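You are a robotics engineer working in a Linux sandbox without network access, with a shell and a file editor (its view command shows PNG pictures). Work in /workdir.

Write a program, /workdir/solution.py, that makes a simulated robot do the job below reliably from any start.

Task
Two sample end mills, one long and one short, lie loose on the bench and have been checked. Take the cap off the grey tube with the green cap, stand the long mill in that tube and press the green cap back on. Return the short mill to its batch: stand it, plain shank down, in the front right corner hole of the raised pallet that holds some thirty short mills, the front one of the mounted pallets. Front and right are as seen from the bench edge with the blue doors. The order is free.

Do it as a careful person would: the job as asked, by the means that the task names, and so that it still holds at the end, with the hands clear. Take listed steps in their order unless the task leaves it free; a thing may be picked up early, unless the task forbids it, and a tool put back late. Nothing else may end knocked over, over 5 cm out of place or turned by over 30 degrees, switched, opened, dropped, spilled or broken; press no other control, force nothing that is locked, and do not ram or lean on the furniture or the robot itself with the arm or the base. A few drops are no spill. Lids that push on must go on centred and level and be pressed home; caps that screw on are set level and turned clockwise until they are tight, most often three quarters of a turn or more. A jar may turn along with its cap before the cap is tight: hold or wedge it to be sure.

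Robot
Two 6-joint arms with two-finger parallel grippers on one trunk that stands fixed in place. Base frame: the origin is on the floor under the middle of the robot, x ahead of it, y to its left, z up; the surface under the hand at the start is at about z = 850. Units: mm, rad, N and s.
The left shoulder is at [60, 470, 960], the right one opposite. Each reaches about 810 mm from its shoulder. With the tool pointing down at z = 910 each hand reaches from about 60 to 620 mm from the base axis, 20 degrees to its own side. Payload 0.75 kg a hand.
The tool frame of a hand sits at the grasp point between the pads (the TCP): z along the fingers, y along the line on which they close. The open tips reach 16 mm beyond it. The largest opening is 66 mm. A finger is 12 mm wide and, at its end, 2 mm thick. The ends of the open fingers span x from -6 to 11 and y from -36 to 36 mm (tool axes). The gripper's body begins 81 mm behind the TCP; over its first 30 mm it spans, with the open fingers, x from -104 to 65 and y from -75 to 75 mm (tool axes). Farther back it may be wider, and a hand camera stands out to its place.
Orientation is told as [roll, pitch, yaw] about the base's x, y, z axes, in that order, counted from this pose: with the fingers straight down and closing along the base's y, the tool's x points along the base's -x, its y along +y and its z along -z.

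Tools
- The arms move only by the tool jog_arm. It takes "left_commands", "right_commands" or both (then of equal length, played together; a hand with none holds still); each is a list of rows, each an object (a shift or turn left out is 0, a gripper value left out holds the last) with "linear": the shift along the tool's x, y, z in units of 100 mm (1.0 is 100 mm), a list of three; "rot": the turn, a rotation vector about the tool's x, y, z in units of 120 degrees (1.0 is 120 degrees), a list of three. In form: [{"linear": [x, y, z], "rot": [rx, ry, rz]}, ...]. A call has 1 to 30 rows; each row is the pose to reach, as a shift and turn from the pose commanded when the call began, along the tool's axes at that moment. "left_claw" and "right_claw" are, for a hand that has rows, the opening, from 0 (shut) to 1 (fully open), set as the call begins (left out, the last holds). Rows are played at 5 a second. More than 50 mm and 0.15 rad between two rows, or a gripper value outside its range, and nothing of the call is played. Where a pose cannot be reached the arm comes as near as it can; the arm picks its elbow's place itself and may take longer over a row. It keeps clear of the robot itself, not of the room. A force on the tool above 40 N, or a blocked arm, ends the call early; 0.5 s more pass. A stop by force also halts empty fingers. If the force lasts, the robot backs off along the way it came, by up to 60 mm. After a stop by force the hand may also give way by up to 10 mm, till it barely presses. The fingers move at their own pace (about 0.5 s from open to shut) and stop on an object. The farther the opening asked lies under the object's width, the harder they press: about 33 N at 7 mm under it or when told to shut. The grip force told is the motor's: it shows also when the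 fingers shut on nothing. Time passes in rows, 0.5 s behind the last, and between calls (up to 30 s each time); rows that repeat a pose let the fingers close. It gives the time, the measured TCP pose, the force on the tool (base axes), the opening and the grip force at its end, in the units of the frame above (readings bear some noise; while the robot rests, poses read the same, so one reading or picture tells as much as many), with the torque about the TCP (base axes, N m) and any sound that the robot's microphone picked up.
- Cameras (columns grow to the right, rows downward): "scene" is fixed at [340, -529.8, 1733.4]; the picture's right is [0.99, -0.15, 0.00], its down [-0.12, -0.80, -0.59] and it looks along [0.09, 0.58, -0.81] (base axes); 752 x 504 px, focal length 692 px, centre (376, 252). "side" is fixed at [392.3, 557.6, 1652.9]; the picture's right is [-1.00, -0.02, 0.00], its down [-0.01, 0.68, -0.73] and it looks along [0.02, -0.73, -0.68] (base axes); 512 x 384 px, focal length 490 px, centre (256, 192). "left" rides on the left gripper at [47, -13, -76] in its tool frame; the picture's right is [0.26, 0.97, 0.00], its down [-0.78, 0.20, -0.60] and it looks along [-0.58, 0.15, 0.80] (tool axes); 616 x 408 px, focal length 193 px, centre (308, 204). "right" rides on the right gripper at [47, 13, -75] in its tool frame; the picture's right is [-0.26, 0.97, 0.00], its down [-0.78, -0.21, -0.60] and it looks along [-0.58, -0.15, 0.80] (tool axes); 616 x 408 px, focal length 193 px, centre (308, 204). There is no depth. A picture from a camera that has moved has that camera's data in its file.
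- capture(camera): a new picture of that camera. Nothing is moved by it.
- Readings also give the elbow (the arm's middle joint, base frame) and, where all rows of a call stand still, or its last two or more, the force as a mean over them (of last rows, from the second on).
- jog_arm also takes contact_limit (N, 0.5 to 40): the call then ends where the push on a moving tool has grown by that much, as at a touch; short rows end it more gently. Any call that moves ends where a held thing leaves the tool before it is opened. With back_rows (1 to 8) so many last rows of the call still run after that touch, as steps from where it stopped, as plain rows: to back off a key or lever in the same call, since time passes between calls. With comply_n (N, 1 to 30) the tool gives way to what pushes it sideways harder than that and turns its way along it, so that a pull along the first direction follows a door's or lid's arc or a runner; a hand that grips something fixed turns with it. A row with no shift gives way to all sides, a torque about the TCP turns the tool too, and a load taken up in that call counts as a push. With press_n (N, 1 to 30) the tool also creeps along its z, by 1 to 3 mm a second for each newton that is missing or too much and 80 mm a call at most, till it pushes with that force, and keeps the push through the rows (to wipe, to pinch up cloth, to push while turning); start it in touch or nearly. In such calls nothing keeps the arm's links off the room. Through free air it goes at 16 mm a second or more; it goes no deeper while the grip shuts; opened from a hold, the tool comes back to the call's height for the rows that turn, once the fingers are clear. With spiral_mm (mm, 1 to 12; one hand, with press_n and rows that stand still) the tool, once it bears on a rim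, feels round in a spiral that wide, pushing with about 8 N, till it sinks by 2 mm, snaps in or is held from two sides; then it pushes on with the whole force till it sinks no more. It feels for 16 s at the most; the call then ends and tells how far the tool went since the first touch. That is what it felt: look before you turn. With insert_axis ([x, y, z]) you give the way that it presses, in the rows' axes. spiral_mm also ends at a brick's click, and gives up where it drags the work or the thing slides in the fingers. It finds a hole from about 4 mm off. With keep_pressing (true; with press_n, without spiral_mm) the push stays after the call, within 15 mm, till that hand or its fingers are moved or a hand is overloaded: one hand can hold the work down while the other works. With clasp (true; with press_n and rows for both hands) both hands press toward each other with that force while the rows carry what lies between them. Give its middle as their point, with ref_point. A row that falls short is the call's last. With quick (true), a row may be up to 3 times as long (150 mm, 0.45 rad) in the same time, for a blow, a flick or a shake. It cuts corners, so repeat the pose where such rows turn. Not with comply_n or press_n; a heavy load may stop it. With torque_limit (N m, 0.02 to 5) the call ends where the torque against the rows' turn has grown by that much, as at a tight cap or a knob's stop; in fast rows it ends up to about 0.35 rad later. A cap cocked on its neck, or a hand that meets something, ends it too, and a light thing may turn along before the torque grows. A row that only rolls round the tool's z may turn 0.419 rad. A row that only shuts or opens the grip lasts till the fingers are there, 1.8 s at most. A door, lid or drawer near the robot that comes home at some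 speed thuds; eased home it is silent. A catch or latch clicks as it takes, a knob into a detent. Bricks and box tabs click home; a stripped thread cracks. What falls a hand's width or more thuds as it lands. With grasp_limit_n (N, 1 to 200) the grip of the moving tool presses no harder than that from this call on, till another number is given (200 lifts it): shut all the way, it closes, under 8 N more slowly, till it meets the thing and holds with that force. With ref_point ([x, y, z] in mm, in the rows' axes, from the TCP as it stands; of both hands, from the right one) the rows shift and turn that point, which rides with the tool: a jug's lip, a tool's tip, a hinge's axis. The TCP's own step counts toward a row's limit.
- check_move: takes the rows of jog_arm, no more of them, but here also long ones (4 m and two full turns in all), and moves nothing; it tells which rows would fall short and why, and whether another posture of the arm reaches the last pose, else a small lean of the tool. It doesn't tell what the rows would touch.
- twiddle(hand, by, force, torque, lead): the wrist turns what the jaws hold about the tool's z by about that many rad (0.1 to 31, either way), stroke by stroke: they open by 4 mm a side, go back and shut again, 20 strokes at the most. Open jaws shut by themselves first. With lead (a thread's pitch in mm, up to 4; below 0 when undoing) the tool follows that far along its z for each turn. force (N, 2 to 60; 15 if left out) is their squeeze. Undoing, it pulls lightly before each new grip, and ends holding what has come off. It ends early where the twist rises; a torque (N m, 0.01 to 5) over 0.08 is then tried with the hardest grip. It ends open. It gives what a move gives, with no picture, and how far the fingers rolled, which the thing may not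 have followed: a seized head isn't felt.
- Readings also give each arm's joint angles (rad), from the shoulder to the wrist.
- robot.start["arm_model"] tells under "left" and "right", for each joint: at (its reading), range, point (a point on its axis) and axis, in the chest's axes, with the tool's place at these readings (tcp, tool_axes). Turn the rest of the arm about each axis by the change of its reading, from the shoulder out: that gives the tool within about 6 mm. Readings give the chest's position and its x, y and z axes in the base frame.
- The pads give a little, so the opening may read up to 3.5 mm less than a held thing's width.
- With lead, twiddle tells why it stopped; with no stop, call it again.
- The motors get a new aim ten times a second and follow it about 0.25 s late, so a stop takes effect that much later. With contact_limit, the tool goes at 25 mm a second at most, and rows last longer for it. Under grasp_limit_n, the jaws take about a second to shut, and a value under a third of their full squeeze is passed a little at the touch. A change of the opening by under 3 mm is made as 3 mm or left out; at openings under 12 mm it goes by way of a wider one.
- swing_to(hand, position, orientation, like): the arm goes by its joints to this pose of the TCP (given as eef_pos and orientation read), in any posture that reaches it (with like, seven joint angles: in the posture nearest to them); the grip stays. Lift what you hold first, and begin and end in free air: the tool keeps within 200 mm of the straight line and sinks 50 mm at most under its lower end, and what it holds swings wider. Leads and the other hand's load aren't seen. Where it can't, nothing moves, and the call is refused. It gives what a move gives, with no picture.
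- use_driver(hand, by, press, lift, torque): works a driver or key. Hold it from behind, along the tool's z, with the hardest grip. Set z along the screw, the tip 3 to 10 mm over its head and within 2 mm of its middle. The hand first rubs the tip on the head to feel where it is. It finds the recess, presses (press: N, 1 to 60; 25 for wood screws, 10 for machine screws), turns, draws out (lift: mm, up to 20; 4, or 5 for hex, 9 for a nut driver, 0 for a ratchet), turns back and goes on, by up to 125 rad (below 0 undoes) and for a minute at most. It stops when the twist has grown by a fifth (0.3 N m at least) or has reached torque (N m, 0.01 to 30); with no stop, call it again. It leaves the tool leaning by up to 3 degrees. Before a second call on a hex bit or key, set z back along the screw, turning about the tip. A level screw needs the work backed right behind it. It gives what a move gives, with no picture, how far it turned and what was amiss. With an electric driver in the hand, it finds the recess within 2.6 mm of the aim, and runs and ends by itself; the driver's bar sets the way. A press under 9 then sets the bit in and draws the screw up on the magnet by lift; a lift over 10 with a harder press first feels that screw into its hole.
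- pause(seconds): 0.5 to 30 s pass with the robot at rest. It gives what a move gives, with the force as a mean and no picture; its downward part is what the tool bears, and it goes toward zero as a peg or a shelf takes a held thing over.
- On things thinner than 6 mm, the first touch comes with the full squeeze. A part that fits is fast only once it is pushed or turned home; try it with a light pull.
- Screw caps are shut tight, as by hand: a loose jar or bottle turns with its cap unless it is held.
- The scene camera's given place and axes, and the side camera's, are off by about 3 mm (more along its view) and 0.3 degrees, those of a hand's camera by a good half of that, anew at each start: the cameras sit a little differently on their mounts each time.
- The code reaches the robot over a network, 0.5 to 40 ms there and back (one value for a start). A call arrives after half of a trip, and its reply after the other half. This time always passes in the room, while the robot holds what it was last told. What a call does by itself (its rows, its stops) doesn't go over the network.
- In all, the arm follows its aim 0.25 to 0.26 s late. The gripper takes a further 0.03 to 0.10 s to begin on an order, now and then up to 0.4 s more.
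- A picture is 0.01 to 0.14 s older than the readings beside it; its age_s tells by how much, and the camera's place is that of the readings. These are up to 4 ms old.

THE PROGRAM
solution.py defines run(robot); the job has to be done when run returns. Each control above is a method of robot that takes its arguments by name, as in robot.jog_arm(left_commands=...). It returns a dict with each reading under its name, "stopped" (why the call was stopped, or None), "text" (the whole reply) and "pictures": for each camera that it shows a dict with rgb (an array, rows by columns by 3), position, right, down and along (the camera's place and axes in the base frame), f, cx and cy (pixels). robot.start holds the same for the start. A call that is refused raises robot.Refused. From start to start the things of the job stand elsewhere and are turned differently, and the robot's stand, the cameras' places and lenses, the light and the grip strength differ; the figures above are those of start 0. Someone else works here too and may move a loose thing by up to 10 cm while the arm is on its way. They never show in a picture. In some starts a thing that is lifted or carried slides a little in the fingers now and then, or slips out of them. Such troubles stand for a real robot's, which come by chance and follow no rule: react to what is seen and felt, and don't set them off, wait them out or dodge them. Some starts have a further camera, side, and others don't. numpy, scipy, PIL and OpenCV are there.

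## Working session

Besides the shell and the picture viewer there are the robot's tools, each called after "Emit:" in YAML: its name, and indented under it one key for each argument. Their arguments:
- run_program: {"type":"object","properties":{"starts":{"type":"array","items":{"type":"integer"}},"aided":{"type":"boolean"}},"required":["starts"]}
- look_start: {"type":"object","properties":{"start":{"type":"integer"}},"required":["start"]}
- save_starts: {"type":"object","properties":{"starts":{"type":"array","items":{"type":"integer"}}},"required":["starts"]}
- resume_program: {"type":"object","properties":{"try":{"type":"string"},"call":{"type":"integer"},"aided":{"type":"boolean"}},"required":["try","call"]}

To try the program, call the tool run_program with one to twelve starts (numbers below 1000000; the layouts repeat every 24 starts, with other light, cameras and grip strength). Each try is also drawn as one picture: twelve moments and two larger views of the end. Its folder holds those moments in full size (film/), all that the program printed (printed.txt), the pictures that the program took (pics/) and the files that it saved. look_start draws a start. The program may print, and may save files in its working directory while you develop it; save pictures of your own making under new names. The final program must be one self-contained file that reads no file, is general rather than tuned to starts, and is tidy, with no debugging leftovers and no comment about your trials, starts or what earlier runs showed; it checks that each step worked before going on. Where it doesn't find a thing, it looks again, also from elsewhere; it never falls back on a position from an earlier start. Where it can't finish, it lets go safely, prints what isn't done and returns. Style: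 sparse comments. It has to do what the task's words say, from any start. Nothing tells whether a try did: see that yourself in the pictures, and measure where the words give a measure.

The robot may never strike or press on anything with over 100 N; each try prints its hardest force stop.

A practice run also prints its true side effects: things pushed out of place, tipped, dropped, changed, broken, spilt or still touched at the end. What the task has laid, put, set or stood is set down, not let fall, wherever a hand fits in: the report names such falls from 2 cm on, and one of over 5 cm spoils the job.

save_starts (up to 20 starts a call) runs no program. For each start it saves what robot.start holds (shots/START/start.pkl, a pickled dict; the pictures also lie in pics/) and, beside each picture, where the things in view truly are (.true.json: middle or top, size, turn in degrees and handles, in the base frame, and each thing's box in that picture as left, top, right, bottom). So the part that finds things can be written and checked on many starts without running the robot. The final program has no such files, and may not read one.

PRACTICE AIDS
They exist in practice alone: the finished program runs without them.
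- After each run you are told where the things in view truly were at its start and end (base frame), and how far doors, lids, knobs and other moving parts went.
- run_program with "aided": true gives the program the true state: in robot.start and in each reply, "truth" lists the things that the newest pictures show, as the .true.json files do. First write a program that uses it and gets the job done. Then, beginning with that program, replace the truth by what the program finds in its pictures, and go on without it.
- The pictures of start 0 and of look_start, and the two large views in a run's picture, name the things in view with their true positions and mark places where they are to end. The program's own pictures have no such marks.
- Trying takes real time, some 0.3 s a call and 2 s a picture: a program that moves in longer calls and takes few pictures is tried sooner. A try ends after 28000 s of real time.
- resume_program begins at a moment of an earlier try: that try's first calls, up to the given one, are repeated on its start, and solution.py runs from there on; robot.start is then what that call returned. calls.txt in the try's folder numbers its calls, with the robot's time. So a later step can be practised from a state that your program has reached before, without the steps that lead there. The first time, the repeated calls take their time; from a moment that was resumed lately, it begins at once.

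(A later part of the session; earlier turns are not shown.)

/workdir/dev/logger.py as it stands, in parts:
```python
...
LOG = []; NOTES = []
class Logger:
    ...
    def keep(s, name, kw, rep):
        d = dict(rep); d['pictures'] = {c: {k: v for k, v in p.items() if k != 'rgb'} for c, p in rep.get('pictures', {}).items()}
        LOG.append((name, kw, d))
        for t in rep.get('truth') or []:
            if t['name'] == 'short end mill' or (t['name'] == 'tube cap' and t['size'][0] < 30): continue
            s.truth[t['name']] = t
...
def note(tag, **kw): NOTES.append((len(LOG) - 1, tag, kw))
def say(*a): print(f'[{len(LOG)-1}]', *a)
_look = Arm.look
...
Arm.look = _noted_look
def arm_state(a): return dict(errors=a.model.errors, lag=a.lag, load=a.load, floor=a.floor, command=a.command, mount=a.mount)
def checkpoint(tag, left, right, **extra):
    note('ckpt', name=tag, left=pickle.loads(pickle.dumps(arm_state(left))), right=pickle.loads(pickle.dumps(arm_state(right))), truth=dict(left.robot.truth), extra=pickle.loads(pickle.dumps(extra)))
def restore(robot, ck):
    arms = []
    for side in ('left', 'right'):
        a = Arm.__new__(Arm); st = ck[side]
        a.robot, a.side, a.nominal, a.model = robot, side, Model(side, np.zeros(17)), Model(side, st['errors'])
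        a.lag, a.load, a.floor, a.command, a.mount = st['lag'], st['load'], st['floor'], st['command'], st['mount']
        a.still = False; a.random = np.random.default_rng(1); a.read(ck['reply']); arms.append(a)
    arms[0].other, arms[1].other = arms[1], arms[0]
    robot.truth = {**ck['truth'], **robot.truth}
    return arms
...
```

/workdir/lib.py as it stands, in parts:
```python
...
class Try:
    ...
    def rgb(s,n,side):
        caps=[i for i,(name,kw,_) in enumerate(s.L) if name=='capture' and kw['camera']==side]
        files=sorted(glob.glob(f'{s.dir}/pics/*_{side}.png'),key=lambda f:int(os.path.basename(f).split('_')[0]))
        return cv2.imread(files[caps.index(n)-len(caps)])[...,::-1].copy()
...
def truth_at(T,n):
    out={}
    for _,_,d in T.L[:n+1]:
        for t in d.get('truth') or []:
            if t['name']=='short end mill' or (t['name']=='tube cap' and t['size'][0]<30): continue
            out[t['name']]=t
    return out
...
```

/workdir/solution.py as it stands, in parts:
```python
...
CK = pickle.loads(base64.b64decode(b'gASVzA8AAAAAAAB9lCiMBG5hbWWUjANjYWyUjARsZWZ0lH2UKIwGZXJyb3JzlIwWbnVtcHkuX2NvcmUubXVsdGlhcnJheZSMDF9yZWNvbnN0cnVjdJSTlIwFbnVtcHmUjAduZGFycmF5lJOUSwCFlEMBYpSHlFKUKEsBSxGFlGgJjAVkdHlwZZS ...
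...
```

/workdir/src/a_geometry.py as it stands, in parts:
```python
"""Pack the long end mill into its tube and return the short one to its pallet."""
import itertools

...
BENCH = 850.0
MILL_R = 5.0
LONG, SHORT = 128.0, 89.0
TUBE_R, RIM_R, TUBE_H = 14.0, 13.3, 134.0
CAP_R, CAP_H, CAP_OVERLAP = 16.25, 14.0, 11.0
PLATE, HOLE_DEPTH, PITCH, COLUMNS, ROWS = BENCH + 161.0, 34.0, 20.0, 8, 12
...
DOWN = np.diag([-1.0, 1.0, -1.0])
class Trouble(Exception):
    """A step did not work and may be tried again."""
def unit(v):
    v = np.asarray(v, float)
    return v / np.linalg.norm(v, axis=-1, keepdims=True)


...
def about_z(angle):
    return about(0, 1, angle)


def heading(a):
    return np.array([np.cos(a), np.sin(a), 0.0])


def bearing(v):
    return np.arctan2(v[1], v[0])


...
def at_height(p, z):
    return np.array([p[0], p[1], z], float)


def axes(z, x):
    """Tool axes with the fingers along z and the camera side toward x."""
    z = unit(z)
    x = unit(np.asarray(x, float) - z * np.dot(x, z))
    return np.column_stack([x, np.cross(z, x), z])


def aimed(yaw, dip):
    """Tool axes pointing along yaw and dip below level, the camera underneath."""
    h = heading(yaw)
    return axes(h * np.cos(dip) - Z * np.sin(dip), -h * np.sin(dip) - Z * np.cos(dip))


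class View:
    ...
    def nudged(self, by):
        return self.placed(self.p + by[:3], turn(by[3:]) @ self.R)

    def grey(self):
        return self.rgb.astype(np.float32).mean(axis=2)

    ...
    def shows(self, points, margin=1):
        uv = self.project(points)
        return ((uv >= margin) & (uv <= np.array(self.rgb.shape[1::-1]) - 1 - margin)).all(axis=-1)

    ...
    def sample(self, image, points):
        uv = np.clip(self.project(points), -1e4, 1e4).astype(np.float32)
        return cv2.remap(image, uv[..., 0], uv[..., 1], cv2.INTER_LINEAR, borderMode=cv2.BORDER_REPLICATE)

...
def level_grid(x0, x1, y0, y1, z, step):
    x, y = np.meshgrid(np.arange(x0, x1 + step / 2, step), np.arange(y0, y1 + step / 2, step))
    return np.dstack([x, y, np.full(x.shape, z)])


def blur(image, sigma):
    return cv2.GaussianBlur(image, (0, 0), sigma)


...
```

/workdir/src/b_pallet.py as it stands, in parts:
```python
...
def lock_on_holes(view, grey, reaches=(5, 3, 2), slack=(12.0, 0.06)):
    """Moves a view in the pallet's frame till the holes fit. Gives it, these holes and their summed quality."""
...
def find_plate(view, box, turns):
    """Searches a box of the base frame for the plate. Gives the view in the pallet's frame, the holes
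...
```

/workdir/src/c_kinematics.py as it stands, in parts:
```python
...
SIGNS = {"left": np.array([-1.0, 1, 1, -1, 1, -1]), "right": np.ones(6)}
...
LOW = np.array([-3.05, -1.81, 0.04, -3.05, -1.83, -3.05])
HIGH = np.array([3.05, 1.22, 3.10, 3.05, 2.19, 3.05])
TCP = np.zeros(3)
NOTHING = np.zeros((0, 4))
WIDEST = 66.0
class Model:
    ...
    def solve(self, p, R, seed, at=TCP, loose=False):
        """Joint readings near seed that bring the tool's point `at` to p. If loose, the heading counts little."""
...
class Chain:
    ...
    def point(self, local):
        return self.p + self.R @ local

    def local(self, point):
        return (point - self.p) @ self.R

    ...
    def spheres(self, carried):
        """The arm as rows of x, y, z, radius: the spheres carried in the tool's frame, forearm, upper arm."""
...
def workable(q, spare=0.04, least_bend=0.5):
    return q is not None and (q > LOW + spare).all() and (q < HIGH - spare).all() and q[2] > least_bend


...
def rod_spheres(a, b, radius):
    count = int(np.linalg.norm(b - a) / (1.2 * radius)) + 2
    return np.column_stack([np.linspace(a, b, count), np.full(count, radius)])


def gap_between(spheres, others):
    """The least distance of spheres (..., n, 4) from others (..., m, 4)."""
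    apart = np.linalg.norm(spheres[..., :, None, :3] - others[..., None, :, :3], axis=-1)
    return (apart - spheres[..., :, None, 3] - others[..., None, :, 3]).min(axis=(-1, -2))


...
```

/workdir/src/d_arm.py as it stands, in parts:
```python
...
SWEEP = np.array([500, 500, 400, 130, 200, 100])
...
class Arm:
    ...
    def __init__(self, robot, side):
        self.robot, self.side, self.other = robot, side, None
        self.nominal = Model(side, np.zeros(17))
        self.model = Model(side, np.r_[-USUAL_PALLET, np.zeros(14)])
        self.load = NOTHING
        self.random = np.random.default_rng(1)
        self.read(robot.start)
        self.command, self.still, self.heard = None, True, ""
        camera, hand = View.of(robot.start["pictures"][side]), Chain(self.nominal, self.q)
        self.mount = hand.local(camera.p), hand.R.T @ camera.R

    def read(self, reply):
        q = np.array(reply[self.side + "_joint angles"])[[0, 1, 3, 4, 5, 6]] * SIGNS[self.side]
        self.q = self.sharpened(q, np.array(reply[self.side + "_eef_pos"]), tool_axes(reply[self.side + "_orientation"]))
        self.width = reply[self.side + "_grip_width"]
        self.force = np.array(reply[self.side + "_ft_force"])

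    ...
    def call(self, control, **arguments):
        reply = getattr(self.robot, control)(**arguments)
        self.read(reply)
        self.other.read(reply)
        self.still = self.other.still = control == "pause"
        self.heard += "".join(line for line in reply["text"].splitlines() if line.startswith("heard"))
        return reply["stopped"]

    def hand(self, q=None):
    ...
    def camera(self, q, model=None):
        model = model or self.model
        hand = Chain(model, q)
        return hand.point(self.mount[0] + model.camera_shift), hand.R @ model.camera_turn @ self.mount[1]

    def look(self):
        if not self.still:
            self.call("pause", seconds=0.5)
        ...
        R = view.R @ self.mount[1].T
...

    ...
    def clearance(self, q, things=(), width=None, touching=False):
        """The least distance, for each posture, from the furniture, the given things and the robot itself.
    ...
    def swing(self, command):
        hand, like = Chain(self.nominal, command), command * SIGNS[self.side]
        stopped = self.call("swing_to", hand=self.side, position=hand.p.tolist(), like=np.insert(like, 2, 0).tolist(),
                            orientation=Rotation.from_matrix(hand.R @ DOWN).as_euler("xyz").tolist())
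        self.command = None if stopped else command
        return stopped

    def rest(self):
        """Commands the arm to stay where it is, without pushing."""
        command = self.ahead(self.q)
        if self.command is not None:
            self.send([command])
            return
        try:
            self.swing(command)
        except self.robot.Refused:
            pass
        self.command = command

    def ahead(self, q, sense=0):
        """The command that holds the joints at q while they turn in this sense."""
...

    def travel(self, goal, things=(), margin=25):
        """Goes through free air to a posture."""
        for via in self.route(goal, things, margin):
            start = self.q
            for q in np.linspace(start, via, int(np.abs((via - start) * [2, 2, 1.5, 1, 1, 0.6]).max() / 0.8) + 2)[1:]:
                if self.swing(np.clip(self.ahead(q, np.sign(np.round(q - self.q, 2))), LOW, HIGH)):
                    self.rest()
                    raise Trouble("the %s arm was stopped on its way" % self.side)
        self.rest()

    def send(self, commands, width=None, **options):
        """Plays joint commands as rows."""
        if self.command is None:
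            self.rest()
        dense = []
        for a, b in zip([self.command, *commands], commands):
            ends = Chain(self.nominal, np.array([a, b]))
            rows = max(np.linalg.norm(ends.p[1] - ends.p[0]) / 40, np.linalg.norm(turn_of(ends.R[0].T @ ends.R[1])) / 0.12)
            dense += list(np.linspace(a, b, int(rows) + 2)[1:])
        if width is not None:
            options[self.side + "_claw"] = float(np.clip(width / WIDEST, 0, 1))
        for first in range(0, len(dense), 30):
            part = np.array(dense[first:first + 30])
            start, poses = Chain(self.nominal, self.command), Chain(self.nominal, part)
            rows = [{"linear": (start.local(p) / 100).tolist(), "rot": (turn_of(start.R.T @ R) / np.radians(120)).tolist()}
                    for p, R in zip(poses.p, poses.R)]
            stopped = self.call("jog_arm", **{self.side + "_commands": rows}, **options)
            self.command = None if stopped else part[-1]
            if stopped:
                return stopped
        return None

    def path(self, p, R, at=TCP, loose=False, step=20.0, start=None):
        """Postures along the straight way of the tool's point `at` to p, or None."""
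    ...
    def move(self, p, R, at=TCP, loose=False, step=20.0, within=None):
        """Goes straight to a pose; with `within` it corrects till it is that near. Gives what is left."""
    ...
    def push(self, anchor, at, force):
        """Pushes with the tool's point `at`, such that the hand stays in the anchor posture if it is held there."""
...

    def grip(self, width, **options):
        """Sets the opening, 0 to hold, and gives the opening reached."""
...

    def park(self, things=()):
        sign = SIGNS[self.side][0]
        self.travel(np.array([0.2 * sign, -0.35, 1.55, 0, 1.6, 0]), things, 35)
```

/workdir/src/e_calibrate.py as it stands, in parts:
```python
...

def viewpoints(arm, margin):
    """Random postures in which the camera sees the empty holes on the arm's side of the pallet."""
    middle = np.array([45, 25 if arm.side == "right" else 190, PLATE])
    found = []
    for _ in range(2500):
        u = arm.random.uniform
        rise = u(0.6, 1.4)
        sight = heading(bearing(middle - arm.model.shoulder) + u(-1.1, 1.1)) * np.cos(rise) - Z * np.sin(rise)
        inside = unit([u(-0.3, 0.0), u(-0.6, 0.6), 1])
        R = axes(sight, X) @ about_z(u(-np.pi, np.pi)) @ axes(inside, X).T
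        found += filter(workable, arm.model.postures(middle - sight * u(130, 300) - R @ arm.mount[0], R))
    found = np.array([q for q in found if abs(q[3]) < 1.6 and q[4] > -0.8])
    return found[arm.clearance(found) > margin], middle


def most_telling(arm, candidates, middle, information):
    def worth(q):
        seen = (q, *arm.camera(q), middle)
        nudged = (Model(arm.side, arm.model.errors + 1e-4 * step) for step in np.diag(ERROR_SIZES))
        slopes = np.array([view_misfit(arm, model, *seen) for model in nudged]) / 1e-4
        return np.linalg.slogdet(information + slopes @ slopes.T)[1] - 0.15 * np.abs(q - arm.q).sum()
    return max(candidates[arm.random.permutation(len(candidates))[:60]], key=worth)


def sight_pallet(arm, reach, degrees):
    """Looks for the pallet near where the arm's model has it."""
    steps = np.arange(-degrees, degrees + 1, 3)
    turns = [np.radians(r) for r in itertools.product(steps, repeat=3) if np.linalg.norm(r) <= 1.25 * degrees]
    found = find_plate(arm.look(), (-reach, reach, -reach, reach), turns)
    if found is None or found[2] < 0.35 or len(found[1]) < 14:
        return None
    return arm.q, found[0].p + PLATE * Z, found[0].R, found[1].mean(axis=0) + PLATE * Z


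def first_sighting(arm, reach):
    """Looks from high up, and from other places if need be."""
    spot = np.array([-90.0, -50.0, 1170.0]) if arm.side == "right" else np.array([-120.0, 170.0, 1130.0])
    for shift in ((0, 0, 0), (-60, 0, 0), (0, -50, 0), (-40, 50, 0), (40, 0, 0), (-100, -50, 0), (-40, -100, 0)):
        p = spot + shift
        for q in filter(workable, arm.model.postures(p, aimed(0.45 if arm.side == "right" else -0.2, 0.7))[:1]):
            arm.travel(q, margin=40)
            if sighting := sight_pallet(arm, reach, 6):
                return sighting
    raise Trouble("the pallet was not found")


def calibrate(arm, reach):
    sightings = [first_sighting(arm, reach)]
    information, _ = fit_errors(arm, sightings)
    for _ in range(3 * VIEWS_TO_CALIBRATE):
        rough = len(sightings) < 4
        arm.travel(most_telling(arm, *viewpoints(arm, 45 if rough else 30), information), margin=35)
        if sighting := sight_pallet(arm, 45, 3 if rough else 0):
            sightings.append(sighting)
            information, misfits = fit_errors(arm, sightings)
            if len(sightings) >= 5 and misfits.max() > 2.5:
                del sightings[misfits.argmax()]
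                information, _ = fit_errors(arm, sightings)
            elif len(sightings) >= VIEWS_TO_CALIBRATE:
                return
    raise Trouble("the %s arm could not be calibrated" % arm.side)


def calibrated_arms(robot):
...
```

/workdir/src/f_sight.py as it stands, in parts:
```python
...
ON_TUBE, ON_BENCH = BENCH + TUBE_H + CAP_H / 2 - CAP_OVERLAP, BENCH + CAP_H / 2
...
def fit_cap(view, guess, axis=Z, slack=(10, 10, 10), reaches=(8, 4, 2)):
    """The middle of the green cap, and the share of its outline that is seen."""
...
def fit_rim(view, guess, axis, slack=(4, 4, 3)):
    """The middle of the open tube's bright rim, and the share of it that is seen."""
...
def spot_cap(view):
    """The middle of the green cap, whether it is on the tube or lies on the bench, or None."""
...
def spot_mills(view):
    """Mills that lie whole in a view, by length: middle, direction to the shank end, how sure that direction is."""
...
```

View /workdir/v/a.png

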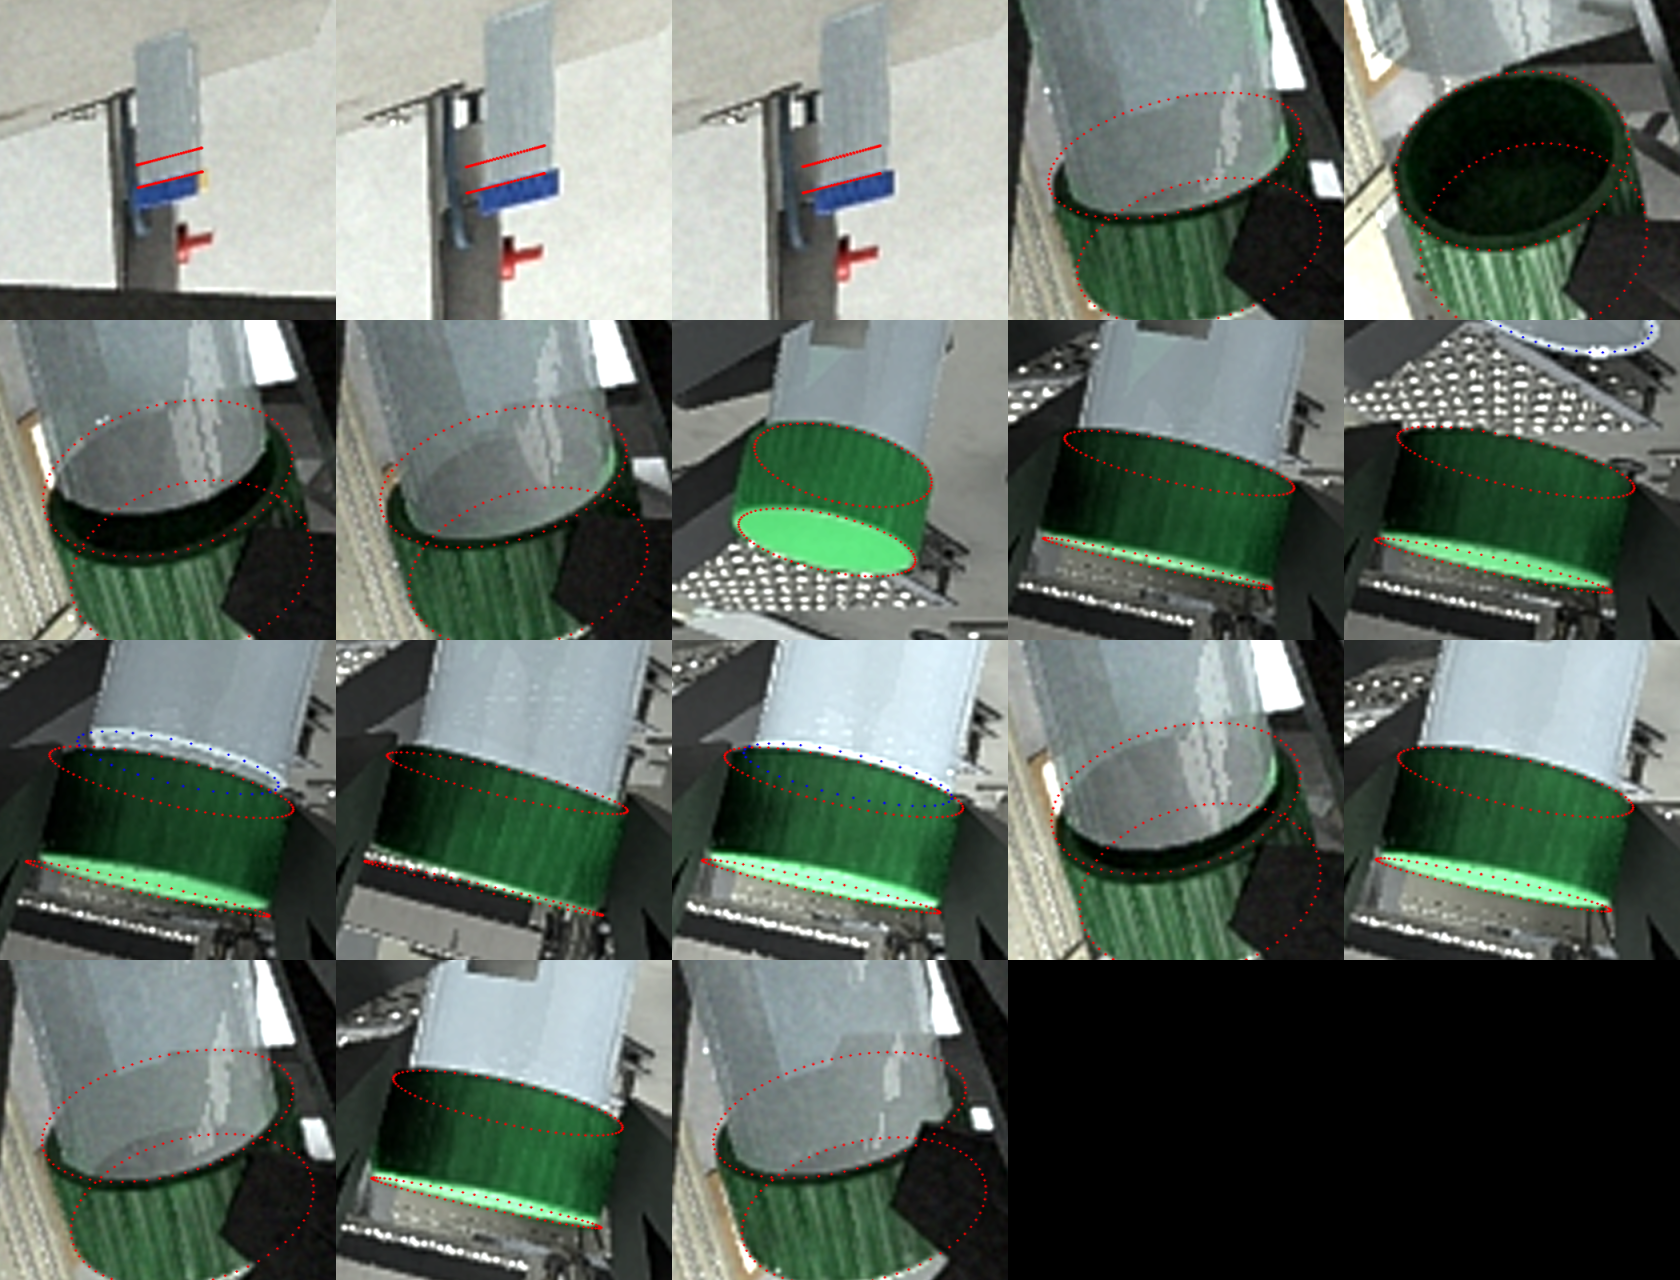

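```bash
cd /workdir && python - <<'E'
p='src/d_arm.py'; s=open(p).read()
a=s.index('    def park(')
s=s[:a]+'''    def park(self, things):
        parked = np.array([0.2 * SIGNS[self.side][0], -0.35, 1.55, 0, 1.6, 0])
        if np.abs(self.q - parked).max() > 0.1:
            self.travel(parked, things, 35)

    def facing(self, p, dip, at=TCP):
        """The posture, or None, that has the tool's point `at` at p and the fingers pointing away from the shoulder."""
        R = aimed(bearing(p - self.model.shoulder), dip)
        for q in self.model.postures(p - R @ at, R)[:1]:
            q = self.model.solve(p, R, np.r_[q[:3], 0, np.pi / 2 + dip - q[1] - q[2], 0], at, loose=True)
            return q if workable(q) else None
        return None

    def viewpoints(self, target, rise, far, count, aside=0.0):
        """Random postures in which the camera looks down on a target, past the fingers."""
        u, found = self.random.uniform, []
        for _ in range(count):
            angle = u(*rise)
            sight = heading(bearing(target - self.model.shoulder) + u(-1.1, 1.1)) * np.cos(angle) - Z * np.sin(angle)
            inside = [u(-0.2, -0.05), u(-aside, aside), 1]
            R = axes(sight, X) @ about_z(u(-np.pi, np.pi)) @ axes(inside, X).T
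            found += filter(workable, self.model.postures(target - sight * u(*far) - R @ self.mount[0], R))
        return np.array([q for q in found if abs(q[3]) < 1.6 and q[4] > -0.8]).reshape(-1, 6)
'''
s=s.replace('''        return reply["stopped"]
''','''        return reply["stopped"]
''')
s=s.replace('''        stopped = self.call("swing_to", hand=self.side, position=hand.p.tolist(), like=np.insert(like, 2, 0).tolist(),
                            orientation=Rotation.from_matrix(hand.R @ DOWN).as_euler("xyz").tolist())
''','''        try:
            stopped = self.call("swing_to", hand=self.side, position=hand.p.tolist(), like=np.insert(like, 2, 0).tolist(),
                                orientation=Rotation.from_matrix(hand.R @ DOWN).as_euler("xyz").tolist())
        except self.robot.Refused as refusal:
            return str(refusal)
''')
s=s.replace('''        try:
            self.swing(command)
        except self.robot.Refused:
            pass
        self.command = command
''','''        self.swing(command)
        self.command = command
''')
s=s.replace('''                if self.swing(np.clip(self.ahead(q, np.sign(np.round(q - self.q, 2))), LOW, HIGH)):
                    self.rest()
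                    raise Trouble("the %s arm was stopped on its way" % self.side)
''','''                if stopped := self.swing(np.clip(self.ahead(q, np.sign(np.round(q - self.q, 2))), LOW, HIGH)):
                    self.rest()
                    raise Trouble("the %s arm was stopped on its way: %s" % (self.side, stopped))
''')
s=s.replace('def travel(self, goal, things=(), margin=25)','def travel(self, goal, things, margin=25)')
open(p,'w').write(s)

p='src/c_kinematics.py'; s=open(p).read()
s=s.replace('''], float)


def hand_spheres''','''], float)
# Where the tube may stand as long as it has not been seen.
ANYWHERE = np.array([(x, y, BENCH + 70, 75) for x in range(-330, -100, 70) for y in range(-130, 400, 70)])


def hand_spheres''')
open(p,'w').write(s)

p='src/e_calibrate.py'; s=open(p).read()
a=s.index('def viewpoints('); b=s.index('def most_telling')
s=s[:a]+'''def pallet_viewpoints(arm, margin):
    """Postures in which the camera sees many empty holes on the arm's side of the pallet, and their middle."""
    middle = np.array([40, 20 if arm.side == "right" else 200, PLATE])
    found = arm.viewpoints(middle, (0.65, 1.4), (140, 300), 2500, aside=0.6)
    found = found[arm.clearance(found, [ANYWHERE]) > margin]
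    holes = middle + level_grid(-50, 90, -40, 40, 0, 20).reshape(-1, 3)
    shares = []
    for q in found:
        x, y, z = (arm.hand(q).local(holes) - arm.mount[0]).T
        shares.append(np.mean((x > -0.38 * z) & (x < 0.15 * z) & (np.abs(y) < z)))
    if len(found) < 10:
        raise Trouble("the %s arm has no good view of the pallet" % arm.side)
    return found[shares >= np.percentile(shares, 35)], middle


'''+s[b:]
a=s.index('def sight_pallet('); b=s.index('def first_sighting')
s=s[:a]+'''def sight_pallet(arm, reach, degrees):
    """Looks for the pallet near where the arm's model has it. With no reach, the model has to be right within a hole."""
    view = arm.look()
    if reach:
        steps = np.arange(-degrees, degrees + 1, 3)
        turns = [np.radians(r) for r in itertools.product(steps, repeat=3) if np.linalg.norm(r) <= 1.25 * degrees]
        found = find_plate(view, (-reach, reach, -reach, reach), turns)
    else:
        found = lock_on_holes(view.nudged(np.r_[-PLATE * Z, 0, 0, 0]), view.grey(), (7, 3, 2), (6.0, 0.03))
    if found is None or found[2] < 0.35 or len(found[1]) < 14:
        return None
    return arm.q, found[0].p + PLATE * Z, found[0].R, found[1].mean(axis=0) + PLATE * Z


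'''+s[b:]
s=s.replace('arm.travel(q, margin=40)','arm.travel(q, [ANYWHERE], 40)')
s=s.replace('''        arm.travel(most_telling(arm, *viewpoints(arm, 45 if rough else 30), information), margin=35)
        if sighting := sight_pallet(arm, 45, 3 if rough else 0):
''','''        try:
            arm.travel(most_telling(arm, *pallet_viewpoints(arm, 45 if rough else 30), information), [ANYWHERE], 35)
        except Trouble:
            continue
        if sighting := sight_pallet(arm, 45 if rough else 0, 3):
''')
s=s.replace('.park()','.park([ANYWHERE])')
open(p,'w').write(s)

p='src/f_sight.py'; s=open(p).read()
s+='''

def change(view, before):
    """Where a picture differs from an earlier one from the same place, from 0 to 1."""
    now, then = (blur(v.rgb.astype(np.float32), 0.6) for v in (view, before))
    return np.clip(np.abs(now - then).max(axis=2) / (14 + 0.14 * then.mean(axis=2)), 0, 1.6) / 1.6


def find_bar(view, changed, top, down, across, stretch, offsets, leans):
    """Finds a mill that hangs from near `top`, in the plane of down and across, within a stretch of its length.
    Gives its offset across at top, its lean, how plainly it is seen and how far down it ends."""
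    def strip(lean, u, v):
        along, side = down * np.cos(lean) + across * np.sin(lean), across * np.cos(lean) - down * np.sin(lean)
        points = top + u[:, None, None] * along + v[None, :, None] * side
        return np.where(view.shows(points), view.sample(changed, points), np.nan)
    sight = unit(top + down * np.mean(stretch) - view.p)
    half = MILL_R / max(abs(np.cross(unit(np.cross(down, sight)), across) @ down) ** 2 * -1 + 1, 0.3) ** 0.5
    v = np.arange(-offsets - 12, offsets + 12.1, 0.25)
    k = np.arange(-11, 11.1, 0.25)
    kernel = np.where(np.abs(k) < half, 1, -1) * np.exp(-np.abs(np.abs(k) - half) / 3)
    kernel = np.where(kernel > 0, kernel / kernel[kernel > 0].sum(), -kernel / kernel[kernel < 0].sum())
    best = (-1, 0, 0)
    for lean in np.arange(-leans, leans + 0.001, 0.005):
        rows = strip(lean, np.arange(*stretch, 1.0), v)
        score = np.convolve(np.nansum(rows, axis=0) / len(rows), kernel, "valid")
        best = max(best, (score.max(), v[len(k) // 2 + score.argmax()], lean))
    score, offset, lean = best
    u = np.arange(stretch[0], stretch[1] + 45, 0.25)
    inside = np.nan_to_num(strip(lean, u, offset + np.arange(-3.5, 3.6, 0.5)), nan=1).mean(axis=1)
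    steps = np.convolve(inside, np.r_[-np.ones(16), np.ones(16)] / 16, "valid")
    return offset, lean, score, u[16 + steps.argmax()]
'''
open(p,'w').write(s)
E
cat > src/g_job.py <<'E'


# ---- The job.

HOLE = PLATE * Z
MILL_PINCH, CAP_PINCH, TUBE_PINCH = 13.3 * Z, 12.0 * Z, 3.0 * Z    # where the fingers hold each, in the tool's frame
HEAD = {SHORT: 37.0, LONG: 13.0}                                   # from a mill's cutter end to the fingers
HOLD_HEIGHT, CAP_DIP = BENCH + 85, 0.9
NAMES = {SHORT: "short mill", LONG: "long mill", "tube": "tube", "cap": "cap"}

Grasp = collections.namedtuple("Grasp", "gap p R out before q")


def attempts(count, step, *arguments):
    for left in range(count - 1, -1, -1):
        try:
            return step(*arguments)
        except Trouble as trouble:
            print(trouble)
            if not left:
                raise
    return None


def mill_spheres(middle, along, length):
    return rod_spheres(middle - along * length / 2, middle + along * length / 2, MILL_R + 1)


def tube_spheres(foot):
    return rod_spheres(at_height(foot, BENCH + 12), at_height(foot, BENCH + TUBE_H - 8), CAP_R + 1)


def over_mill(along, dip):
    """Tool axes over a lying mill. They turn into those of `aimed` with this dip as the mill is stood on its shank."""
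    return axes(along * np.sin(dip) - Z * np.cos(dip), along)


def best_grasp(arm, options, at, width, things, loose=False):
    """The option (posture, way out, cost) with the most room round it, or None."""
    rated = []
    for q, out, cost in options:
        if workable(q):
            hand = arm.hand(q)
            way = arm.path(hand.point(at) + out, hand.R, at, loose, start=q)
            if way is not None:
                gap = arm.clearance(np.vstack([q, way]), things, width, touching=True).min()
                rated.append((min(gap, 22) - cost, Grasp(gap, hand.point(at), hand.R, out, way[-1], q)))
    return max((r for r in rated if r[1].gap > 6), key=lambda r: r[0], default=(0, None))[1]


class Job:
    def __init__(self, left, right):
        self.left, self.right = left, right
        self.places = {}     # tube: its foot; cap: its middle on the bench; a mill's length: middle, direction, sureness
        self.holder = None   # the arm that holds the tube

    # Finding things

    def things(self, *but, tube=None):
        places = {**self.places, **({} if tube is None else {"tube": tube})}
        found = [] if "tube" in places else [ANYWHERE]
        for name, place in places.items():
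            if name not in but:
                found.append(tube_spheres(place) if name == "tube" else np.r_[place, 18][None] if name == "cap"
                             else mill_spheres(*place[:2], name))
        return found

    def observe(self, arm):
        """Takes a picture and notes what it shows. Gives the names of these things."""
        view = arm.look()
        seen = spot_mills(view)
        for length, (middle, along, sure) in seen.items():
            if length in self.places:
                old_middle, old_along, old_sure = self.places[length]
                if np.linalg.norm(middle - old_middle) < 7 and abs(along @ old_along) > 0.99:
                    sure += old_sure * np.sign(along @ old_along)
                    seen[length] = middle, along * np.sign(sure), abs(sure)
        cap = spot_cap(view)
        if cap is not None and cap[2] < BENCH + 30:
            seen["cap"] = cap
        elif cap is not None and not self.holder:
            seen["tube"] = at_height(cap, BENCH)
        self.places.update(seen)
        return set(seen)

    def make_way(self, arm):
        if arm.other is not self.holder:
            arm.other.park(self.things())

    def look_at(self, spot, far, arm=None):
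        """Looks down on a spot from a new place."""
        arm = self.holder.other if self.holder else arm or (self.right if spot[1] < 130 else self.left)
        self.make_way(arm)
        arm.grip(WIDEST)
        found = arm.viewpoints(spot, (1.1, 1.55), far, 300)
        found = found[arm.clearance(found, self.things()) > 25] if len(found) else found
        blockers = np.vstack([arm.other.spheres(), *self.things(SHORT, LONG, "cap", "tube" if spot[2] > BENCH + 30 else "")[:"tube" in self.places]])
        found = [q for q in found if gap_between(rod_spheres(spot, arm.camera(q)[0], 12), blockers) > 0] or found
        if not len(found):
            return set()
        arm.travel(min(found[:25], key=lambda q: np.linalg.norm((q - arm.q) * SWEEP)), self.things())
        return self.observe(arm)

    def spot_of(self, name):
        place = self.places[name]
        return at_height(place, ON_TUBE) if name == "tube" else place if name == "cap" else place[0]

    def search(self, name):
        """Looks for a thing where it was last, then all over the bench."""
        spots = [np.array([x, y, BENCH]) for x in (-280, -150) for y in range(-210, 560, 120)]
        last = self.spot_of(name) if name in self.places else np.array([-230, 120, BENCH])
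        spots.sort(key=lambda spot: np.linalg.norm(spot - last))
        for spot in [last] + spots + spots[:8]:
            if name in self.look_at(spot, (280, 340)):
                return
        self.places.pop(name, None)
        raise Trouble("the %s was not found" % NAMES[name])

    def locate(self, name, arm):
        """Has a close look at a thing. For a mill it goes on till it is clear which end is the shank."""
        for _ in range(6):
            far = (170, 230) if name in self.places else None
            if far is None or name not in self.look_at(self.spot_of(name), far, arm):
                self.search(name)
            elif name in ("tube", "cap") or self.places[name][2] > 1:
                return
        raise Trouble("the %s was not seen well enough" % NAMES[name])

    # Planning

    def plan_mill(self, arm, length, middle, along, things, dips=(0.5, 0.6, 0.4, 0.3, 0.2)):
        p, options = middle + along * (HEAD[length] - length / 2), []
        for dip in dips:
            R = over_mill(along, dip)
            for q in arm.model.postures(p - R @ MILL_PINCH, R):
                if abs(q[3]) < 1.7 and q[4] > 0.3:
                    options += [(q, out, 25 * abs(dip - 0.5) + cost) for out, cost in ((50 * Z, 0), (-60 * R[:, 2], 4))]
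        return best_grasp(arm, options, MILL_PINCH, 28, things)

    def plan_tube(self, arm, foot):
        p = at_height(foot, HOLD_HEIGHT)
        out = -55 * heading(bearing(p - arm.model.shoulder))
        options = [(arm.facing(p, dip, TUBE_PINCH), out, 20 * dip) for dip in (0.15, 0.25, 0.35)]
        return best_grasp(arm, options, TUBE_PINCH, WIDEST, self.things("tube"), True)

    def plan_cap(self, middle, dip, things):
        options = [(self.left.facing(middle + Z, dip, CAP_PINCH), 45 * Z, 0)]
        return best_grasp(self.left, options, CAP_PINCH, 50, things, True)

    def suits(self, foot):
        """Whether both arms have room for what is still to do if the tube stands at this place."""
        left, right = self.left, self.right
        postures = left.q, right.q
        try:
            left.q, right.q = left.parked, right.parked
            if SHORT in self.places and not self.plan_mill(right, SHORT, *self.places[SHORT][:2], self.things(SHORT, tube=foot)):
                return False
            hold = self.plan_tube(right, foot)
            if not hold or gap_between(tube_spheres(foot), np.vstack([NOTHING, *self.things("tube"), [0, 0, 0, 0]])) < 8:
                return False
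            right.q = hold.q
            return bool(self.plan_cap(at_height(foot, ON_TUBE), CAP_DIP, self.things("tube")) and (
                LONG not in self.places or self.plan_mill(left, LONG, *self.places[LONG][:2], self.things(LONG, tube=foot))))
        finally:
            left.q, right.q = postures

    # Handling

    def descend(self, arm, grasp, at, loose, sink):
        """Comes in along a grasp's way, exactly over the thing, and on till `sink` below it or till it touches."""
        arm.move(grasp.p + grasp.out * 14 / np.linalg.norm(grasp.out), grasp.R, at, loose, within=0.8)
        short = arm.move(grasp.p - sink * Z, grasp.R, at, loose, step=8)
        return -short[2] - sink

    def take_mill(self, arm, length):
        self.locate(length, arm)
        middle, along, _ = self.places[length]
        grasp = self.plan_mill(arm, length, middle, along, self.things(length))
        if not grasp:
            raise Trouble("there is no room to take the %s" % NAMES[length])
        arm.grip(28)
        arm.travel(grasp.before, self.things())
        high = self.descend(arm, grasp, MILL_PINCH, False, 4)
        if high > 4 or not 7 < arm.grip(0) < 12:
            arm.grip(28)
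            arm.move(grasp.p + grasp.out, grasp.R, MILL_PINCH)
            raise Trouble("the fingers missed the %s" % NAMES[length])
        axis = along @ grasp.R
        tip = MILL_PINCH + axis * (length - HEAD[length]) + Z @ grasp.R
        arm.load = mill_spheres(tip - axis * length / 2, axis, length)
        arm.move(grasp.p + grasp.out, grasp.R, MILL_PINCH, step=12)
        self.check_hold(arm, NAMES[length], 7)
        return tip, np.arctan2(axis[2], axis[0])

    def check_hold(self, arm, name, least):
        if arm.width < least:
            arm.load = NOTHING
            raise Trouble("the %s slipped out of the fingers" % name)

    def see_held_mill(self, arm, length, tip, dip, before):
        """The shank end and the dip of a held mill, as the other hand's camera sees them."""
        self.check_hold(arm, NAMES[length], 7)
        view = arm.other.look()
        hand, axis = arm.hand(), np.array([np.cos(dip), 0, np.sin(dip)])
        reach = (tip - MILL_PINCH) @ axis
        top, across = tip - reach * axis, np.cross(axis, Y)
        offset, lean, score, end = find_bar(view, change(view, before), hand.point(top), hand.R @ axis, hand.R @ across,
                                            (max(12, reach - 70), reach - 12), 5, 0.3)
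        self.debug("held", length, offset, np.degrees(lean), score, end - reach)
        if score < 0.25:
            raise Trouble("the %s was not seen in the fingers" % NAMES[length])
        tip = top + (axis * end + across * offset) * np.cos(lean) + (across * end - axis * offset) * np.sin(lean)
        dip += lean
        axis = np.array([np.cos(dip), 0, np.sin(dip)])
        arm.load = mill_spheres(tip - axis * length / 2, axis, length)
        return tip, dip

    def stand_over(self, arm, p, tip, dip, within):
        return arm.move(p, aimed(bearing(p - arm.model.shoulder), dip), tip, True, 10, within)

    def let_go(self, arm, width, out):
        arm.grip(width)
        arm.load = NOTHING
        arm.move(arm.hand().p + out, arm.hand().R, loose=True)

    def debug(self, *a):
        pass

    # The short mill

    def watch_hole(self):
        """Brings the left camera to where it sees the hole from beside the right hand. Gives its view."""
        left = self.left
        options = [left.facing(HOLE + heading(bearing(left.model.shoulder - HOLE) + swerve) * far + Z * height, 0.62, left.mount[0])
                   for far in (190, 220, 250) for height in (120, 150) for swerve in (0, -0.15)]
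        for q in options:
            if q is not None and left.clearance(q, self.things(), WIDEST) > 20:
                left.travel(q, self.things())
                return left.look()
        raise Trouble("the left camera has no view of the hole")

    def return_short_mill(self):
        right = self.right
        tip, dip = self.take_mill(right, SHORT)
        before = self.watch_hole()
        right.travel(right.facing(HOLE + 28 * Z, dip, tip), self.things(SHORT))
        tip, dip = self.see_held_mill(right, SHORT, tip, dip, before)
        for attempt in range(8):
            aim = HOLE + heading(2.4 * attempt) * min(attempt, 2)
            self.stand_over(right, aim + 12 * Z, tip, dip, 0.7)
            tip, dip = self.see_held_mill(right, SHORT, tip, dip, before)
            self.stand_over(right, aim + 6 * Z, tip, dip, 0.5)
            short = self.stand_over(right, aim - 10 * Z, tip, dip, None)
            self.debug("in", short)
            if short[2] > -4.5:
                break
        else:
            raise Trouble("the short mill did not go into its hole")
        short = self.stand_over(right, at_height(right.hand().point(tip), PLATE - HOLE_DEPTH - 4), tip, dip, None)
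        self.debug("down", short)
        self.let_go(right, 22, -45 * right.hand().R[:, 2])
        del self.places[SHORT]
        view = self.left.look()
        self.debug("stands", find_bar(view, change(view, before), HOLE + 8 * Z, Z, right.hand().R @ np.cross(Y, Z), (0, 36), 5, 0.1))

    # The tube

    def take_tube(self, arm):
        self.locate("tube", arm)
        grasp = self.plan_tube(arm, self.places["tube"])
        if not grasp:
            raise Trouble("there is no room to take the tube")
        arm.travel(grasp.before, self.things())
        for back in (grasp.out * 0.5, 0 * Z):
            cap, seen = fit_cap(arm.look(), self.spot_of("tube"), slack=(3, 3, 3))
            self.debug("tube", cap, seen)
            if seen < 0.3:
                raise Trouble("the tube is not where it was")
            self.places["tube"] = at_height(cap, BENCH)
            arm.move(at_height(cap, HOLD_HEIGHT) + back, grasp.R, TUBE_PINCH, True, within=0.6)
        if not 23 < arm.grip(0) < 31:
            self.let_go(arm, WIDEST, grasp.out)
            raise Trouble("the fingers missed the tube")
        self.holder = arm
        cap, seen = fit_cap(arm.look(), cap, slack=(3, 3, 3))
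        self.debug("held tube", cap, seen)
        self.seat, self.upright = arm.hand().local(cap), Z @ arm.hand().R

    def release_tube(self):
        arm, self.holder = self.holder, None
        self.let_go(arm, WIDEST, -55 * unit(arm.hand().R[:, 2] * [1, 1, 0]))

    def rim(self):
        """The middle of the held tube's rim and its axis."""
        hand = self.holder.hand()
        return hand.point(self.seat + self.upright * (CAP_OVERLAP - CAP_H / 2)), hand.R @ self.upright

    def take_cap(self, middle, things):
        left = self.left
        grasp = self.plan_cap(middle, CAP_DIP, things)
        if not grasp:
            raise Trouble("there is no room to take the cap")
        left.grip(52)
        left.travel(grasp.before, self.things())
        middle, seen = fit_cap(left.look(), middle, slack=(4, 4, 2))
        self.debug("cap", middle, seen)
        if seen < 0.5:
            raise Trouble("the cap is not where it was")
        left.move(middle + 14 * Z, grasp.R, CAP_PINCH, True, within=0.7)
        left.move(middle + Z, grasp.R, CAP_PINCH, True, 8, within=0.8)
        if not 28 < left.grip(0) < 35:
            self.let_go(left, 52, grasp.out)
            raise Trouble("the fingers missed the cap")
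        left.load = np.r_[CAP_PINCH, 18][None]
        return grasp

    def uncap(self):
        left, right = self.left, self.right
        grasp = self.take_cap(right.hand().point(self.seat), self.things("tube"))
        left.look(), right.look()
        held, anchor = right.q, left.q
        for force in range(6, 34, 3):
            right.push(held, TUBE_PINCH, -Z * min(force + 4, 28))
            left.push(anchor, CAP_PINCH, Z * force)
            self.debug("pull", force, left.hand().p - left.hand(anchor).p, right.hand().p - right.hand(held).p, left.heard)
            if left.hand().p[2] - left.hand(anchor).p[2] > 9 + right.hand().p[2] - right.hand(held).p[2]:
                break
        left.rest()
        right.rest()
        left.move(at_height(left.hand(anchor).point(CAP_PINCH), ON_TUBE + 35), grasp.R, CAP_PINCH, True)
        self.check_hold(left, "cap", 27)
        rim, axis = self.rim()
        seen_rim, seen = fit_rim(left.look(), rim, axis)
        right.look()
        self.debug("rim", rim, seen_rim - rim, seen)
        self.offset = seen_rim - rim

    def lay_cap(self):
        left = self.left
        rim = self.places["tube"]
        spots = [np.array([x, y, ON_BENCH]) for x in range(-290, -90, 30) for y in range(0, 420, 30)]
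        spots.sort(key=lambda spot: np.linalg.norm(spot - rim - [20, 110, 0]))
        for spot in spots:
            grasp = self.plan_cap(spot, CAP_DIP, self.things())
            if grasp and grasp.gap > 20 and gap_between(np.r_[spot, 45][None], np.vstack(self.things())) > 0:
                break
        else:
            raise Trouble("there is no room to put the cap down")
        left.travel(grasp.before, self.things())
        self.check_hold(left, "cap", 27)
        self.debug("lay", self.descend(left, grasp, CAP_PINCH, True, 5))
        self.places["cap"] = at_height(left.hand().point(CAP_PINCH), ON_BENCH)
        self.let_go(left, 52, grasp.out)

    def insert_long_mill(self):
        left = self.left
        tip, dip = self.take_mill(left, LONG)
        before = self.right.look()
        left.look()
        rim, axis = self.rim()
        mouth = rim + self.offset
        left.travel(left.facing(mouth + 25 * Z, dip, tip), self.things(LONG))
        left.look()
        for height in (12, -25):
            tip, dip = self.see_held_mill(left, LONG, tip, dip, before)
            lateral = left.hand().R[:, 1]
            mouth = rim + lateral * (self.offset @ lateral)
            self.stand_over(left, mouth + 10 * Z, tip, dip, 1)
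            self.debug("over", self.stand_over(left, mouth + height * Z, tip, dip, None))
        left.look(), self.right.look()
        reach = np.linalg.norm(tip - MILL_PINCH)
        self.debug("down", self.stand_over(left, mouth - (reach - 3) * Z, tip, dip, None))
        left.look(), self.right.look()
        self.let_go(left, 18, 40 * Z)
        del self.places[LONG]
        left.look(), self.right.look()

    def press_cap(self):
        left, right = self.left, self.right
        self.locate("cap", left)
        grasp = self.take_cap(self.places["cap"], self.things("cap"))
        held, _ = fit_cap(left.look(), left.hand().point(CAP_PINCH), slack=(3, 3, 3))
        held = left.hand().local(held)
        left.move(grasp.p + grasp.out, grasp.R, CAP_PINCH, True)
        del self.places["cap"]
        rim, axis = self.rim()
        left.travel(left.facing(rim + self.offset + 30 * Z, CAP_DIP, held), self.things())
        R = left.hand().R
        for attempt in range(6):
            for gap in (22, 5, 5):
                left.move(left.hand().point(held) - self.cap_error(held) + (gap + CAP_H / 2) * axis, R, held, True, 10, 0.5)
            off = self.cap_error(held)
            goal = left.hand().point(held) - off - 2 * axis
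            short = left.move(goal, R, held, True, 4)
            self.debug("on", off, short, self.cap_error(held))
            if short[2] > -4:
                break
        anchor = left.q
        left.heard = ""
        for force in range(6, 34, 4):
            left.push(anchor, held, -axis * force)
            if "snap" in left.heard:
                break
        left.rest()
        self.debug("pressed", force, left.heard, self.cap_error(held))
        self.let_go(left, 52, 45 * Z)
        right.look()

    def cap_error(self, held):
        """How far the held cap's middle is from that of the rim. Each camera tells the part across its sight."""
        left, right = self.left, self.right
        near, far = left.look(), right.look()
        rim, axis = self.rim()
        middle = left.hand().point(held)
        own, own_seen = fit_cap(near, middle, slack=(2, 2, 2), reaches=(4, 2))
        seen_rim, rim_seen = fit_rim(near, rim + self.offset, axis, (1, 1, 1))
        other, other_seen = fit_cap(far, middle - self.offset, slack=(2, 2, 2))
        across = [unit(np.cross(axis, rim - view.p)) for view in (near, far)]
        self.debug("err", own - seen_rim, other - rim, own - middle, seen_rim - rim - self.offset, np.array([own_seen, rim_seen, other_seen]))
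        return np.linalg.solve([*across, axis], [across[0] @ (own - seen_rim), across[1] @ (other - rim), axis @ (other - rim)])
E
sed -i 's/^import itertools/import collections\nimport itertools/' src/a_geometry.py
python - <<'E'
p='/workdir/src/d_arm.py'; s=open(p).read()
s=s.replace('''        parked = np.array([0.2 * SIGNS[self.side][0], -0.35, 1.55, 0, 1.6, 0])
        if np.abs(self.q - parked).max() > 0.1:
            self.travel(parked, things, 35)
''','''        if np.abs(self.q - self.parked).max() > 0.1:
            self.travel(self.parked, things, 35)
''')
s=s.replace('''        self.load = NOTHING
''','''        self.load, self.parked = NOTHING, np.array([0.2 * SIGNS[side][0], -0.35, 1.55, 0, 1.6, 0])
''')
s=s.replace('''        if self.command is None:
            self.rest()
        self.send([self.command] * 4, width, **options)
        return self.width''','''        if self.command is None:
            self.rest()
        if width == 0 or abs(width - self.width) > 2:
            self.send([self.command] * 4, width, **options)
        return self.width''')
open(p,'w').write(s)
p='/workdir/dev/logger.py'; s=open(p).read()
s=s.replace("(t['name'] == 'tube cap' and t['size'][0] < 30)","(t['name'] == 'tube cap' and t['centre'][1] > 500 and abs(t['centre'][2]-940) < 2)")
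s=s.replace("def arm_state(a): return dict(errors=a.model.errors, lag=a.lag, load=a.load, floor=a.floor, command=a.command, mount=a.mount)","def arm_state(a): return dict(errors=a.model.errors, load=a.load, command=a.command, mount=a.mount, random=a.random)")
s=s.replace("a.lag, a.load, a.floor, a.command, a.mount = st['lag'], st['load'], st['floor'], st['command'], st['mount']","a.load, a.command, a.mount, a.heard, a.parked = st['load'], st['command'], st['mount'], '', np.array([0.2 * SIGNS[side][0], -0.35, 1.55, 0, 1.6, 0])")
s=s.replace("a.random = np.random.default_rng(1)","a.random = st.get('random', np.random.default_rng(1))")
s=s.replace("def say(*a): print(f'[{len(LOG)-1}]', *a)","def say(*a): print(f'[{len(LOG)-1}]', *[f'{x:.2f}' if isinstance(x,(float,np.floating)) else x for x in a])")
s+='''def job_ckpt(tag, job):
    checkpoint(tag, job.left, job.right, state={k: v for k, v in job.__dict__.items() if k not in ('left', 'right', 'holder')}, holder=job.holder and job.holder.side)
def job_of(robot):
    if CK is None:
        left, right = calibrated_arms(robot); checkpoint('cal', left, right); say('calibrated')
    else: left, right = restore(robot, CK)
    job = Job(left, right); ex = CK['extra'] if CK else {}
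    job.__dict__.update(ex.get('state', {})); job.holder = getattr(job, ex['holder']) if ex.get('holder') else None
    return job
Job.debug = lambda self, *a: say(*a)
'''
open(p,'w').write(s)
p='/workdir/lib.py'; s=open(p).read()
s=s.replace("(t['name']=='tube cap' and t['size'][0]<30)","(t['name']=='tube cap' and t['centre'][1]>500 and abs(t['centre'][2]-940)<2)")
open(p,'w').write(s)
E
cat > dev/x6.py <<'E'
def main(robot):
    job=job_of(robot)
    def survey():
        for n in ('tube',SHORT,LONG):
            if n not in job.places: job.search(n)
        say(job.places['tube'],job.suits(job.places['tube']))
    steps=[('survey',survey),('short',job.return_short_mill),('hold',lambda:job.take_tube(job.right)),('uncap',job.uncap),('lay',job.lay_cap),('long',job.insert_long_mill),('press',job.press_cap),('release',job.release_tube)]
    names=[n for n,_ in steps]; first=names.index(CK['name'])+1 if CK and CK['name'] in names else 0
    for n,f in steps[first:]:
        f(); job_ckpt(n,job)
E
python build.py dev/x6.py 007_start3 cal
```

```text
resume at call 156
```

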